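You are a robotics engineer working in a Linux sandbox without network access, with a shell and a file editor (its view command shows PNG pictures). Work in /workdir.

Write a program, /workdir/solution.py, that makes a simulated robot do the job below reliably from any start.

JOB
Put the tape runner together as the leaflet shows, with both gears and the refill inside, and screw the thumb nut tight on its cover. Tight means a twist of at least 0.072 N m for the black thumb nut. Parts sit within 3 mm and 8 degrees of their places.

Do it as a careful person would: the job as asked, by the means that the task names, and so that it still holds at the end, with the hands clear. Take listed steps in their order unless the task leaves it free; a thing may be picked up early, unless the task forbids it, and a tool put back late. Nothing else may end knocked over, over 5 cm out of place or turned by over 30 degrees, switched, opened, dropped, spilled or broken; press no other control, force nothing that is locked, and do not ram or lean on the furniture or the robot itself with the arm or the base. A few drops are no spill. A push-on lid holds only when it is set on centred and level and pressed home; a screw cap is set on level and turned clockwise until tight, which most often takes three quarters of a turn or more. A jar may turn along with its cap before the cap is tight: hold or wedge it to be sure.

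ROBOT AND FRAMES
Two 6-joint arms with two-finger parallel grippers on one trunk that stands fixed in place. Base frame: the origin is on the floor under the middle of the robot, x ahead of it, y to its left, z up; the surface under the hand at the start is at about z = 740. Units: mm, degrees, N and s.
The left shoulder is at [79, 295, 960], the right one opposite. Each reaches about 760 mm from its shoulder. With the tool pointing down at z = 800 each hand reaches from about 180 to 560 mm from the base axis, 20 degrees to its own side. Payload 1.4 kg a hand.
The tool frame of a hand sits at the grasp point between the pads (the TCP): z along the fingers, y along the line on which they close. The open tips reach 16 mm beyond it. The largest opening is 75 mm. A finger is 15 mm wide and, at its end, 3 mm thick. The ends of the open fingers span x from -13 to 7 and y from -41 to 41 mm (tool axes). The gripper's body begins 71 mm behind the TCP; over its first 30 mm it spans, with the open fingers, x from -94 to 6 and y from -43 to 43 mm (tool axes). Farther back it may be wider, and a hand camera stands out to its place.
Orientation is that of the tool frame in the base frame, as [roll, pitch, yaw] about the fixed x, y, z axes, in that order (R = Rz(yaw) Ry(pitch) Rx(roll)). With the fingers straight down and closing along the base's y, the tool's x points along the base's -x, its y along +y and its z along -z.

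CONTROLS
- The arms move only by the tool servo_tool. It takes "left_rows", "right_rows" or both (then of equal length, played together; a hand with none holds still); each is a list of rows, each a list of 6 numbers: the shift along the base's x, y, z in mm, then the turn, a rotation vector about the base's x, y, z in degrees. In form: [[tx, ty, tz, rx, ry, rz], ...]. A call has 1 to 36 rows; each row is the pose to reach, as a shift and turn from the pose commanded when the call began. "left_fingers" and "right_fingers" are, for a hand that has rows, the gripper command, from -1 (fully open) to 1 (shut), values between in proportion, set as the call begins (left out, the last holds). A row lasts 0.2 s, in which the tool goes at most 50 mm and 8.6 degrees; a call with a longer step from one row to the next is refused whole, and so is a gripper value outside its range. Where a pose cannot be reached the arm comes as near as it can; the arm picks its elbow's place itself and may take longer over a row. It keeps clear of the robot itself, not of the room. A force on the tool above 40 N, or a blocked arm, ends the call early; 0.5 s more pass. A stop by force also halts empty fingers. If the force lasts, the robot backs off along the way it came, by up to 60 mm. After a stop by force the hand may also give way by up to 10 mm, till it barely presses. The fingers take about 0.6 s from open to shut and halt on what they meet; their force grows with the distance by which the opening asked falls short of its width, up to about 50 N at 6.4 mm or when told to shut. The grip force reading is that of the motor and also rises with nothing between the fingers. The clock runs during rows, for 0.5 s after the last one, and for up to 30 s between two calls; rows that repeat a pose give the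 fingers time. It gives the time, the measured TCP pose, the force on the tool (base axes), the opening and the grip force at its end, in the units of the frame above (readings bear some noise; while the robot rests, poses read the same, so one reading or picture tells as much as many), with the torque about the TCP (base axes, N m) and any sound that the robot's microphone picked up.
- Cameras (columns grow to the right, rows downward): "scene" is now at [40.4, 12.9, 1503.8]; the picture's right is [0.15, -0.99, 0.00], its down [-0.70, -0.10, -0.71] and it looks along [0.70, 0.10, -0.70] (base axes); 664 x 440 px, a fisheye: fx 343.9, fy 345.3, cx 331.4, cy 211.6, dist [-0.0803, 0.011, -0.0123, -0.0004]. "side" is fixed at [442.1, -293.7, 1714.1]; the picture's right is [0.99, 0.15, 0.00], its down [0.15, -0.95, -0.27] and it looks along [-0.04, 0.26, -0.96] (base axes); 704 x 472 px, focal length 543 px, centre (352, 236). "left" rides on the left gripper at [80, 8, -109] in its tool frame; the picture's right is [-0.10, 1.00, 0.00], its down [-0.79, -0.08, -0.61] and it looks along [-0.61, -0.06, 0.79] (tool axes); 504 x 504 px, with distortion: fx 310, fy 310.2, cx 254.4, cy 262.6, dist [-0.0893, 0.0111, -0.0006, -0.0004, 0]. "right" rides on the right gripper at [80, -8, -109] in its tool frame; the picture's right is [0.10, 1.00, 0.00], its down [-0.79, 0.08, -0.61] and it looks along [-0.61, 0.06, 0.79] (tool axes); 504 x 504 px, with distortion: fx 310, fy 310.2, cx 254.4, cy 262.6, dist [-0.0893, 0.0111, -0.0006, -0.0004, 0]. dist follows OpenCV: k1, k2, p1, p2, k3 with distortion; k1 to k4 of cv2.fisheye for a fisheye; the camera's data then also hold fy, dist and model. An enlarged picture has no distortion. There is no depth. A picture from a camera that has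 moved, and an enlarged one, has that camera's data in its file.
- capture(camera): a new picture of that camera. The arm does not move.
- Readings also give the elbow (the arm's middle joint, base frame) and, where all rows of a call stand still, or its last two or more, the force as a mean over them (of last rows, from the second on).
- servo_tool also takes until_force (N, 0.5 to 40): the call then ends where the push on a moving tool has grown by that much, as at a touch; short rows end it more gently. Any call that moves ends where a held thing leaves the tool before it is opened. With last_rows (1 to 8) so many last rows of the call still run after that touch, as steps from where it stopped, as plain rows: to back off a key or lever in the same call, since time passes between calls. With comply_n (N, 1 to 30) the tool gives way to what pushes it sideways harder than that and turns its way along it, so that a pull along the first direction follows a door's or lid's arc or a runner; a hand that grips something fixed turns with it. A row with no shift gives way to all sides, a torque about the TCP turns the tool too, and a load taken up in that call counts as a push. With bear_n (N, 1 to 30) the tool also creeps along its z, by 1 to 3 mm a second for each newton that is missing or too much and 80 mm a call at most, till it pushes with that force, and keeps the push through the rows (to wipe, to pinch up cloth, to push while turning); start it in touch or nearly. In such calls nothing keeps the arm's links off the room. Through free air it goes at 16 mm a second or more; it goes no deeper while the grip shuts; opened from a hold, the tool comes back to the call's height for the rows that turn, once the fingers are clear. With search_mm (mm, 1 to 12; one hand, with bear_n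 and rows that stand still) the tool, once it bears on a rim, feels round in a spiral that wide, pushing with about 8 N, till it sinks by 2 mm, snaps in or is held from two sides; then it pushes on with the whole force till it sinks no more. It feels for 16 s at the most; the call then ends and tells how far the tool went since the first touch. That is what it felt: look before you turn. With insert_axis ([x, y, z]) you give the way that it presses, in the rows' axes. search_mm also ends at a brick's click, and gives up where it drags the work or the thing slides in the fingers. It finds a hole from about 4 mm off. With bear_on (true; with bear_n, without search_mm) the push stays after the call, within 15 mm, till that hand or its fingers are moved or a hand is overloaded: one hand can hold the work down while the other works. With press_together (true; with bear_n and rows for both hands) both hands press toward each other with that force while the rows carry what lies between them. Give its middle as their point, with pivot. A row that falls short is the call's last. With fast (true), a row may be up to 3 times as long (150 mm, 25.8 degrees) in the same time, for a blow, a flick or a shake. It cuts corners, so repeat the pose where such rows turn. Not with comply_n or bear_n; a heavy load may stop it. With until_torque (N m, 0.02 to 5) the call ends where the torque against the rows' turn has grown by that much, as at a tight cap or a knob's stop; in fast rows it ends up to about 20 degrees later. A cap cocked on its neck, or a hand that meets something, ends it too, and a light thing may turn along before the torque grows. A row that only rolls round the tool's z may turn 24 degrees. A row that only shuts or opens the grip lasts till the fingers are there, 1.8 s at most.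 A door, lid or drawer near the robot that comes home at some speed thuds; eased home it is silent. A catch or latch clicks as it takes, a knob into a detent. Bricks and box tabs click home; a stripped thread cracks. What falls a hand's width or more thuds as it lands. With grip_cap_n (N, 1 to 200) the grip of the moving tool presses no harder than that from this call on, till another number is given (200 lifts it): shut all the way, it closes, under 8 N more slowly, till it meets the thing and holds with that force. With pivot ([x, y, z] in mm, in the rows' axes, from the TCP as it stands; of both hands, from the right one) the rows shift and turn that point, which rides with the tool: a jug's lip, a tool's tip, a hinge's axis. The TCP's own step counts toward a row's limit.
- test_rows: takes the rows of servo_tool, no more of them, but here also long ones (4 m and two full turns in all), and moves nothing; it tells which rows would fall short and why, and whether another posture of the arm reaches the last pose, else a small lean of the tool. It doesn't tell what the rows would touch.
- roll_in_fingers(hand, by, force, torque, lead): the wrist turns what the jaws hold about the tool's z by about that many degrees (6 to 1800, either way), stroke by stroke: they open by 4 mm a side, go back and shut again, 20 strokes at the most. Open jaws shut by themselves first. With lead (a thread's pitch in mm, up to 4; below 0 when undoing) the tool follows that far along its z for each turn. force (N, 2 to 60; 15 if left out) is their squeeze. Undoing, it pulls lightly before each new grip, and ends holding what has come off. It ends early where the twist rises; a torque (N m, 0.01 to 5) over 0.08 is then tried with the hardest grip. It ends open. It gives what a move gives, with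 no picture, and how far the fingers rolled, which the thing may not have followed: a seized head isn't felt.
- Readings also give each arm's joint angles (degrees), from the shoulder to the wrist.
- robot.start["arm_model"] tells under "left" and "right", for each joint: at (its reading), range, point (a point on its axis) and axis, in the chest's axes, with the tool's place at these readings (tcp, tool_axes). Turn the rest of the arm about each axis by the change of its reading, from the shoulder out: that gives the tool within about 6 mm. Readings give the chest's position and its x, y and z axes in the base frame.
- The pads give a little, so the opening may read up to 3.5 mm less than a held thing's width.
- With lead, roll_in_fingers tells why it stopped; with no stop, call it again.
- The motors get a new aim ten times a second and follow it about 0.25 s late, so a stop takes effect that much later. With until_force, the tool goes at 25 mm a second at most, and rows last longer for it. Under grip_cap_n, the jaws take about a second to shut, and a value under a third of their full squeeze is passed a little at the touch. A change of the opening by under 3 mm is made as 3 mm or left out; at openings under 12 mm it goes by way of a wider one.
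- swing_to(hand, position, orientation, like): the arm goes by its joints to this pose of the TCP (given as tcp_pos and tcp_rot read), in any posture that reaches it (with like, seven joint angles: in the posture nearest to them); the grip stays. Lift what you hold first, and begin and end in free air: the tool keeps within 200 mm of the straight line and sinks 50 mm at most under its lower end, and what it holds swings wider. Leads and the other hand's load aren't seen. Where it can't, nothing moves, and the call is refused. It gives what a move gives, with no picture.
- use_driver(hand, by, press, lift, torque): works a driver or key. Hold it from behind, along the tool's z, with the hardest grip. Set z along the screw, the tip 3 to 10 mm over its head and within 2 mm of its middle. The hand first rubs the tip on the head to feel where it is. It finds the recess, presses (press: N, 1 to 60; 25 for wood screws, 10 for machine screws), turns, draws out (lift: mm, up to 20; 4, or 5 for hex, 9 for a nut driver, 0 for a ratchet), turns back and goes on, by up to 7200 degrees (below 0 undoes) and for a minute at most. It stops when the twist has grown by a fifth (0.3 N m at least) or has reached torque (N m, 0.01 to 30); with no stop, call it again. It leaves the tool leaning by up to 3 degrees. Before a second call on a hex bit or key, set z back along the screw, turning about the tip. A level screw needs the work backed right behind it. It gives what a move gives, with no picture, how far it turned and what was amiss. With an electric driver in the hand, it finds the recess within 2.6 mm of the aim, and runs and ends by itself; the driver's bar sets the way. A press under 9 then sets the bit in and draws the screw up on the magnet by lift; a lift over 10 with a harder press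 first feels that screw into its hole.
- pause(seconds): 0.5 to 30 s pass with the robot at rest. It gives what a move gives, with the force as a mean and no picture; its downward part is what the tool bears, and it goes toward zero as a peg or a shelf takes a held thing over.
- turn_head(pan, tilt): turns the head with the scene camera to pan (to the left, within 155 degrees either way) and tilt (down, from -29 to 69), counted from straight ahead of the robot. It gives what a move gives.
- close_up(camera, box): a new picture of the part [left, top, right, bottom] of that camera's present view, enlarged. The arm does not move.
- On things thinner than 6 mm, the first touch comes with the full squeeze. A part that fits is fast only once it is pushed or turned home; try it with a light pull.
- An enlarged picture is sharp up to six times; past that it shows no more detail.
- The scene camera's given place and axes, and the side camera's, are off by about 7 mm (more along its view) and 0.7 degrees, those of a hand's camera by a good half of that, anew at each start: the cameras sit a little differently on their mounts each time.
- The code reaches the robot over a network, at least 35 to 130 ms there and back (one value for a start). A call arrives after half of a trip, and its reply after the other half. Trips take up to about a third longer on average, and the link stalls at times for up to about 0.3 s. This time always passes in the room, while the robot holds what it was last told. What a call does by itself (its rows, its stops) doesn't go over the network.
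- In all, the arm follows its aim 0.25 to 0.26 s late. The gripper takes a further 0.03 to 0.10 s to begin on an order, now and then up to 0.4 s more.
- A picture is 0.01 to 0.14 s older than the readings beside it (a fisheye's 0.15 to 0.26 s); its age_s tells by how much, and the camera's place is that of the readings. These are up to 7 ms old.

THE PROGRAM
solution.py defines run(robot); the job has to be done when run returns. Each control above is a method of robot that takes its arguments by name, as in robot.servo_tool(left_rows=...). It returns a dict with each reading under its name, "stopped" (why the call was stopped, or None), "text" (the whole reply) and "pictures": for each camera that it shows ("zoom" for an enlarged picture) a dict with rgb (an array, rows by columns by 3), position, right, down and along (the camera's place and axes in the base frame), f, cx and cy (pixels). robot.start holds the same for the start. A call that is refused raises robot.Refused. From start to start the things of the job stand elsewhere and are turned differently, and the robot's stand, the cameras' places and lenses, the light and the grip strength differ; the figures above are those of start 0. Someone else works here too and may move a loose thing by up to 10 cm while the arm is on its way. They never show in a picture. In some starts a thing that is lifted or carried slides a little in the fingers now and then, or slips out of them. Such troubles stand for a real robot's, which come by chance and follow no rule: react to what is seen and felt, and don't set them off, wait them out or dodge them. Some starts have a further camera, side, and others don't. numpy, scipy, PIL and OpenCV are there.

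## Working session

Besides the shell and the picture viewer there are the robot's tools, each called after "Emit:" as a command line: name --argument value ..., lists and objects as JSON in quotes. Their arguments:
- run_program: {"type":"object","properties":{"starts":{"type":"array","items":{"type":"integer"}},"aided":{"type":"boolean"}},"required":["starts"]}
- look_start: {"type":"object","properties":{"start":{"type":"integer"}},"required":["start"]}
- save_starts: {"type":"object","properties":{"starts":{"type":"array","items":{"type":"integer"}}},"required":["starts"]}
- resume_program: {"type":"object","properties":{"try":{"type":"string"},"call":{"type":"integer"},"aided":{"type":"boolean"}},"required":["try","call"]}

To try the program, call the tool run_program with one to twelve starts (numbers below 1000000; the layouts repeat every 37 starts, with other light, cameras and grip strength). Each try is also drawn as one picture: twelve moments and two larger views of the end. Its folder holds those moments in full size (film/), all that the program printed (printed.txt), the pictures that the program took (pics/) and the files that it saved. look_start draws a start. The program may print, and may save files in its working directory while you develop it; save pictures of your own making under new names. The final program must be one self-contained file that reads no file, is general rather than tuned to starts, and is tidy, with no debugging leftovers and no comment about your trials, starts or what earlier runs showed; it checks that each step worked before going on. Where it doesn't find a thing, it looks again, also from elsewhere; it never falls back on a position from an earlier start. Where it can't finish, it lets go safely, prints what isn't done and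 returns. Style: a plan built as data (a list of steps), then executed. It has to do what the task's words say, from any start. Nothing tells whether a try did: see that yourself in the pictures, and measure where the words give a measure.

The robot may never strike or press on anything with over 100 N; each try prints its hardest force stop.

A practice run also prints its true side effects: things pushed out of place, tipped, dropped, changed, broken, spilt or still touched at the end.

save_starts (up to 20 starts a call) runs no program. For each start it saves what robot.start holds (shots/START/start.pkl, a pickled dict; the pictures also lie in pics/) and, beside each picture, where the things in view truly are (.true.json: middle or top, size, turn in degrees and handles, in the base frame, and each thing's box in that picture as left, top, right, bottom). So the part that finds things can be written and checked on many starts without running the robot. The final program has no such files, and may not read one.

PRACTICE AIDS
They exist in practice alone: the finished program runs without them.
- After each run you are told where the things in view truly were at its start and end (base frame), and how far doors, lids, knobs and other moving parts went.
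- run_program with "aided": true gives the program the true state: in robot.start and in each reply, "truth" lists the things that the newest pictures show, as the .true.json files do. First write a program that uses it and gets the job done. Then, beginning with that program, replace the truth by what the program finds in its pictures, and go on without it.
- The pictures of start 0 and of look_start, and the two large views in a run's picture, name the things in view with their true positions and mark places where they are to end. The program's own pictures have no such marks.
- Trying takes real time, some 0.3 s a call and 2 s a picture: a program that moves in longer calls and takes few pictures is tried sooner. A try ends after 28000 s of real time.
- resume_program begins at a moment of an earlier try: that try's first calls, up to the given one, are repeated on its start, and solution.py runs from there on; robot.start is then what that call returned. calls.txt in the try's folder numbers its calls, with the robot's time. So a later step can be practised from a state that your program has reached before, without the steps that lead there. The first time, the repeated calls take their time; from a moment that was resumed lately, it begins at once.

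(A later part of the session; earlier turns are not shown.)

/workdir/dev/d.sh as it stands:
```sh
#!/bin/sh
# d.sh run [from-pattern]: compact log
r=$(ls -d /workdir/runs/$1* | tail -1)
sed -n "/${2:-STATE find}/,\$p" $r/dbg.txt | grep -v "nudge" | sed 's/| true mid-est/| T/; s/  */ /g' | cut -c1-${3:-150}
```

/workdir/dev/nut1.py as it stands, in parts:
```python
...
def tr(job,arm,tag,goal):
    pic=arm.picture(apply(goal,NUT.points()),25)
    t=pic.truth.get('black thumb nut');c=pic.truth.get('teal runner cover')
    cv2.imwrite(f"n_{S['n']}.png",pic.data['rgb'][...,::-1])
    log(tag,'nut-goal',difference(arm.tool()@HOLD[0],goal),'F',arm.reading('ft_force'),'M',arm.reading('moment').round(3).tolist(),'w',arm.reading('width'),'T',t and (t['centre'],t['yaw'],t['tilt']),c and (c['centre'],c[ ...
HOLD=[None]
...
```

```bash
cd /workdir; grep -v "HOLD\|STATE\|^left\|^chest" runs/026_start49/dbg.txt | sed 's/nut-goal//; s/  */ /g; s/\.0,/,/g; s/\.0\]/]/g' | cut -c1-190
```

```text
[477] settle [ 0.6 0.6 0.7 -0.1 0. 0.2]
[478] shut 20.2
[479] time_s: 583.5
right_tcp_pos: [479.7, 1.3, 792.1]
right_tcp_rot: [-179.7, 9.1, -56]
right_ft_force: [-0.2, 1, -0.3]
right_mean force: [0.8, 0.95, 0.53]
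right_moment: [0.05, -0.03, 0.04]
right_width: 20.2
right_gripper_force: 12.5
right_joint angles: [37.6, 67.7, 0, 41.4, 70.1, 80.9, -86.4]
right_elbow: [269.1, -138.8, 1059.9]
right joints allow a turn about the tool's z of: [20, -30]
head pan, tilt: [-0.1, 58]
[479] ['stopped', 'text', 'time_s', 'left_tcp_pos', 'left_tcp_rot', 'left_ft_force', 'left_mean force', 'left_moment', 'left_width', 'left_gripper_force', 'left_joint angles', 'left_elbow', 
[482] F12 g12.7 turn 8 [4. 0. 3.] [ 0.5 0.3 3.6 0.3 -0.3 0.4] F [0.6 1.1 0.1] M [0.01, 0.01, 0.03] w 20.2 T ([481, 4, 774], 110, 0) ([480, -24, 760], -91.0)
[486] F12 g12.1 turn 16 [-1. 2. 2.] [ 0.5 0.9 3.7 0.3 -0.1 0.2] F [0.5 0.2 0.8] M [0.02, 0.04, 0.02] w 20.2 T ([481, 4, 774], 101, 0) ([480, -24, 761], -91.0)
[490] F12 g12.3 turn 24 [2. 4. 6.] [ 0.7 1.5 3.3 0.3 -0.2 0. ] F [2.2 1. 1.3] M [-0.02, 0.02, 0.06] w 20.2 T ([481, 4, 774], 93, 0) ([480, -24, 760], -91.0)
[494] F12 g12.0 turn 32 [8. 7. 8.] [ 0.9 1.3 3.3 0.3 -0.4 0.3] F [1.7 1.9 1.2] M [-0.06, 0, 0.08] w 20.2 T ([481, 4, 774], 85, 0) ([480, -24, 760], -91.0)
[498] F12 g12.0 turn 40 [5. 7. 8.] [ 1.2 1.6 3.2 0.3 -0.3 0.2] F [0.4 0.3 1.7] M [-0.02, -0.04, 0.08] w 20.2 T ([481, 4, 774], 77, 0) ([480, -24, 760], -91.0)
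[502] F12 g12.4 turn 48 [ 8. 13. 14.] [ 1.3 1.2 3.2 0.3 -0. 0.6] F [-1.1 0.5 1.3] M [-0.03, -0.06, 0.14] w 20.2 T ([481, 4, 774], 69, 0) ([480, -24, 760], -91.0)
[506] F12 g13.7 turn 56 [20. 15. 16.] [ 1.2 1.1 2.4 0.5 -0.3 0.8] F [0.1 0.5 1.7] M [-0.05, -0.06, 0.16] w 20.3 T ([481, 4, 774], 63, 0) ([480, -24, 760], -91.0)
[510] F12 g12.1 turn 64 [16. 16. 21.] [ 1.6 1.5 3. 0.5 -0.3 0.3] F [-1.8 -2.6 1.3] M [0.03, -0.05, 0.21] w 21.0 T ([481, 4, 774], 61, 0) ([480, -24, 760], -91.0)
[519] settle [-2.7 -1.3 -4.7 -0.1 0.7 0.4]
[520] shut 20.2
[524] F16 g12.4 turn 8 [14. 17. 19.] [ 1.1 -0.5 3.3 -0.3 -0.4 1. ] F [ 0.5 -1.2 0.8] M [-0.05, 0.05, 0.19] w 19.8 T ([481, 4, 775], 61, 0) ([480, -24, 761], -91.0)
[528] F16 g13.3 turn 16 [23. 18. 17.] [ 0.9 -0.1 3.1 -0.3 -0.3 1. ] F [-1.5 -0.7 0.5] M [-0.01, 0.02, 0.17] w 20.2 T ([481, 4, 774], 58, 0) ([480, -24, 760], -91.0)
[532] F16 g17.5 turn 24 [21. 22. 17.] [ 0.4 1.2 2.9 -0.1 -0.1 0.6] F [-3.2 -2. -0.2] M [-0.05, -0.04, 0.17] w 20.8 T ([481, 4, 774], 57, 0) ([480, -24, 760], -91.0)
[536] F16 g19.0 turn 32 [18. 16. 15.] [ 0.2 2.7 2.5 0.3 -0.3 0.3] F [1.9 0.7 1.5] M [-0.02, 0.02, 0.15] w 21.1 T ([481, 4, 774], 57, 0) ([480, -24, 760], -91.0)
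[540] settle [-0.1 -0.1 -1.2 0. 0. -0.1]
[541] shut 20.5
[545] F22 g18.5 turn 8 [-4. -1. -1.] [0.1 0.6 1. 0.1 0.1 0.3] F [ 1.1 0.1 -0.7] M [-0.02, 0.05, -0.01] w 19.8 T ([481, 4, 775], 57, 0) ([480, -24, 761], -91.0)
[549] F22 g18.2 turn 16 [21. 20. 17.] [-0.3 1. 0.3 0.3 -0. 1.8] F [-0.8 -0.5 -0.7] M [-0.03, -0.03, 0.17] w 19.7 T ([481, 4, 775], 54, 0) ([480, -24, 761], -91.0)
[553] F22 g18.2 turn 24 [35. 30. 26.] [ 0.4 1.9 0.6 0.3 -0.2 1.4] F [-1.2 -0.6 0.9] M [-0.01, 0.02, 0.26] w 19.8 T ([481, 4, 775], 47, 0) ([479, -24, 761], -91.0)
[557] F22 g20.4 turn 32 [30. 24. 27.] [ 0.1 3.1 0.7 0.3 -0.3 0.7] F [-2.1 -2.4 0.6] M [0.04, 0, 0.27] w 20.2 T ([481, 5, 775], 43, 0) ([479, -23, 761], -91.0)
[560] settle [ 0.3 0.1 0.6 0.1 0.1 -0. ]
[561] shut 20.8
[565] F50 g47.5 turn 8 [34. 28. 29.] [ 0.9 0.8 3. 0.1 -0.3 2.4] F [2.5 0.7 1.3] M [-0.1, 0.07, 0.29] w 20.8 T ([481, 5, 774], 39, 0) ([479, -23, 760], -92.0)
[569] F50 g45.4 turn 16 [31. 21. 23.] [ 0.7 1. 2.9 0.1 -0.2 0.9] F [-2.6 -1.6 0.6] M [-0.03, -0.03, 0.23] w 20.5 T ([481, 5, 774], 39, 0) ([479, -23, 760], -91.0)
[573] F50 g40.4 turn 24 [ 6. 4. 11.] [ 0.4 2.4 2.9 0.4 -0.2 -0.7] F [-2.4 -1.3 -0.6] M [0.01, -0.05, 0.11] w 19.5 T ([481, 5, 774], 39, 0) ([479, -23, 760], -91.0)
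[577] F50 g39.6 turn 32 [36. 36. 35.] [ 0.8 2.7 2.9 0.3 -0.3 1.3] F [-1.9 -2.4 -0.1] M [0, 0.02, 0.35] w 19.4 T ([481, 5, 774], 38, 0) ([479, -23, 760], -92.0)
[581] F50 g39.1 turn 40 [45. 42. 42.] [ 0.7 2.6 2.8 0.4 -0.4 1.7] F [-2.5 -2. 1. ] M [-0.03, -0.01, 0.42] w 19.5 T ([481, 5, 774], 31, 0) ([479, -23, 760], -92.0)
[585] F50 g40.5 turn 48 [54. 52. 50.] [ 1.3 2.6 2.7 0.4 -0.3 1.2] F [1. 0.5 1.3] M [-0.09, 0.05, 0.5] w 19.5 T ([481, 5, 774], 24, 0) ([479, -23, 760], -92.0)
[589] F50 g41.3 turn 56 [56. 56. 55.] [ 1.5 2.4 2.2 0.7 -0.5 0.8] F [0.1 0.7 1.2] M [-0.11, 0.02, 0.55] w 19.8 T ([481, 5, 774], 18, 0) ([479, -23, 760], -92.0)
[593] F50 g45.8 turn 64 [52. 52. 49.] [ 1.5 1.9 2.6 0.6 -0.6 0.4] F [-0.9 -0.5 0.6] M [-0.04, 0.07, 0.49] w 20.5 T ([481, 5, 774], 17, 0) ([479, -23, 760], -92.0)
[597] F50 g47.3 turn 72 [43. 38. 37.] [ 1.3 0.9 2.4 0.6 -0.2 -0.9] F [0. 0.3 2.3] M [-0.05, -0.01, 0.37] w 20.8 T ([481, 5, 774], 17, 0) ([479, -23, 760], -92.0)
[597] END t=845
```

```bash
cd /workdir; dev/d.sh 019_start45 "STATE put the refill" 130 | grep "sight_\|is_seated c\|TROU"; dev/d.sh 019_start41 "STATE put the refill" 150 | grep "cover q\|TROU\|in hand\|HOLD" | head -12
```

```text
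[250] sight_load cover q=0.96 [440.3 -19.7 791.3] yaw -3.8 tilt 0.8 | T [-11.2 -19.4 -0.7] yaw -4.0 tilt 1
[252] sight_shell shell q=0.59 [393.1 125.4 748.9] yaw -89.3 tilt 0.0 | T [-12.4 -21.5 -0.4] yaw -90.0 tilt 0
[255] sight_load cover q=0.93 [394.3 124.1 771.5] yaw -89.5 tilt 0.8 | T [-10.4 -21.2 0.6] yaw -90.0 tilt 1
[256] sight_shell shell q=0.17 [392.8 125.4 748.9] yaw -89.3 tilt 0.0 | T [-12.1 -21.6 -0.4] yaw -90.0 tilt 0
[299] sight_shell shell q=0.66 [392.1 125.8 748.9] yaw -89.1 tilt 0.0 | T [-12.5 -20.9 -0.4] yaw -89.0 tilt 0
[302] sight_load cover q=0.94 [394.1 124.6 773.2] yaw -89.3 tilt 0.9 | T [-11.3 -21.8 -0.1] yaw -90.0 tilt 1
[303] sight_shell shell q=0.66 [390.2 125.9 749. ] yaw -89.1 tilt 0.0 | T [-10.6 -21. -0.5] yaw -89.0 tilt 0
[323] sight_shell shell q=0.00 [390.5 124.8 749. ] yaw -89.7 tilt 0.0 | T [-10.7 -19.9 -0.5] yaw -90.0 tilt 0
[324] is_seated cover q=0.86 [392.3 124.7 747.5] yaw -90.2 tilt 6.6 | T [-11.3 -21.4 2.2] yaw -89.0 tilt 0
[324] TROUBLE the cover is not in its place
[329] TROUBLE no hand can take the cover where it lies
[334] TROUBLE no hand can take the cover where it lies
[247] inspect cover q=0.97 [626.4 15.6 749.4] yaw -110.6 tilt 0.7 | T [ 5.4 -2.7 -0.5] yaw -110.0 tilt 0
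[252] pick cover q=0.72 [626.5 15.4 748.5] yaw -110.2 tilt 0.8 | T [ 5.2 -2.4 0.5] yaw -110.0 tilt 0
[259] HOLD r62/50
[263] sight_load cover q=0.49 [624.1 14.2 793.8] yaw -110.5 tilt 0.7 | T [ 4.6 -2.2 0. ] yaw -110.0 tilt 1
[263] sight_load cover q=0.64 [623.2 13.1 793. ] yaw -128.7 tilt 11.6 | T [11.9 -7.3 -4.2] yaw -110.0 tilt 1
[263] in hand [11.4 0.3 19.5] up [-50.1 -0.7] x 10.3
[263] TROUBLE there is no room to lay the cover down
[263] TROUBLE there is no room to lay the cover down
[263] TROUBLE there is no room to lay the cover down
```

```bash
cd /workdir; python3 dev/show.py 019_start45 252 256 299 303 323 324 019_start41 263
```

```text
(no output)
```

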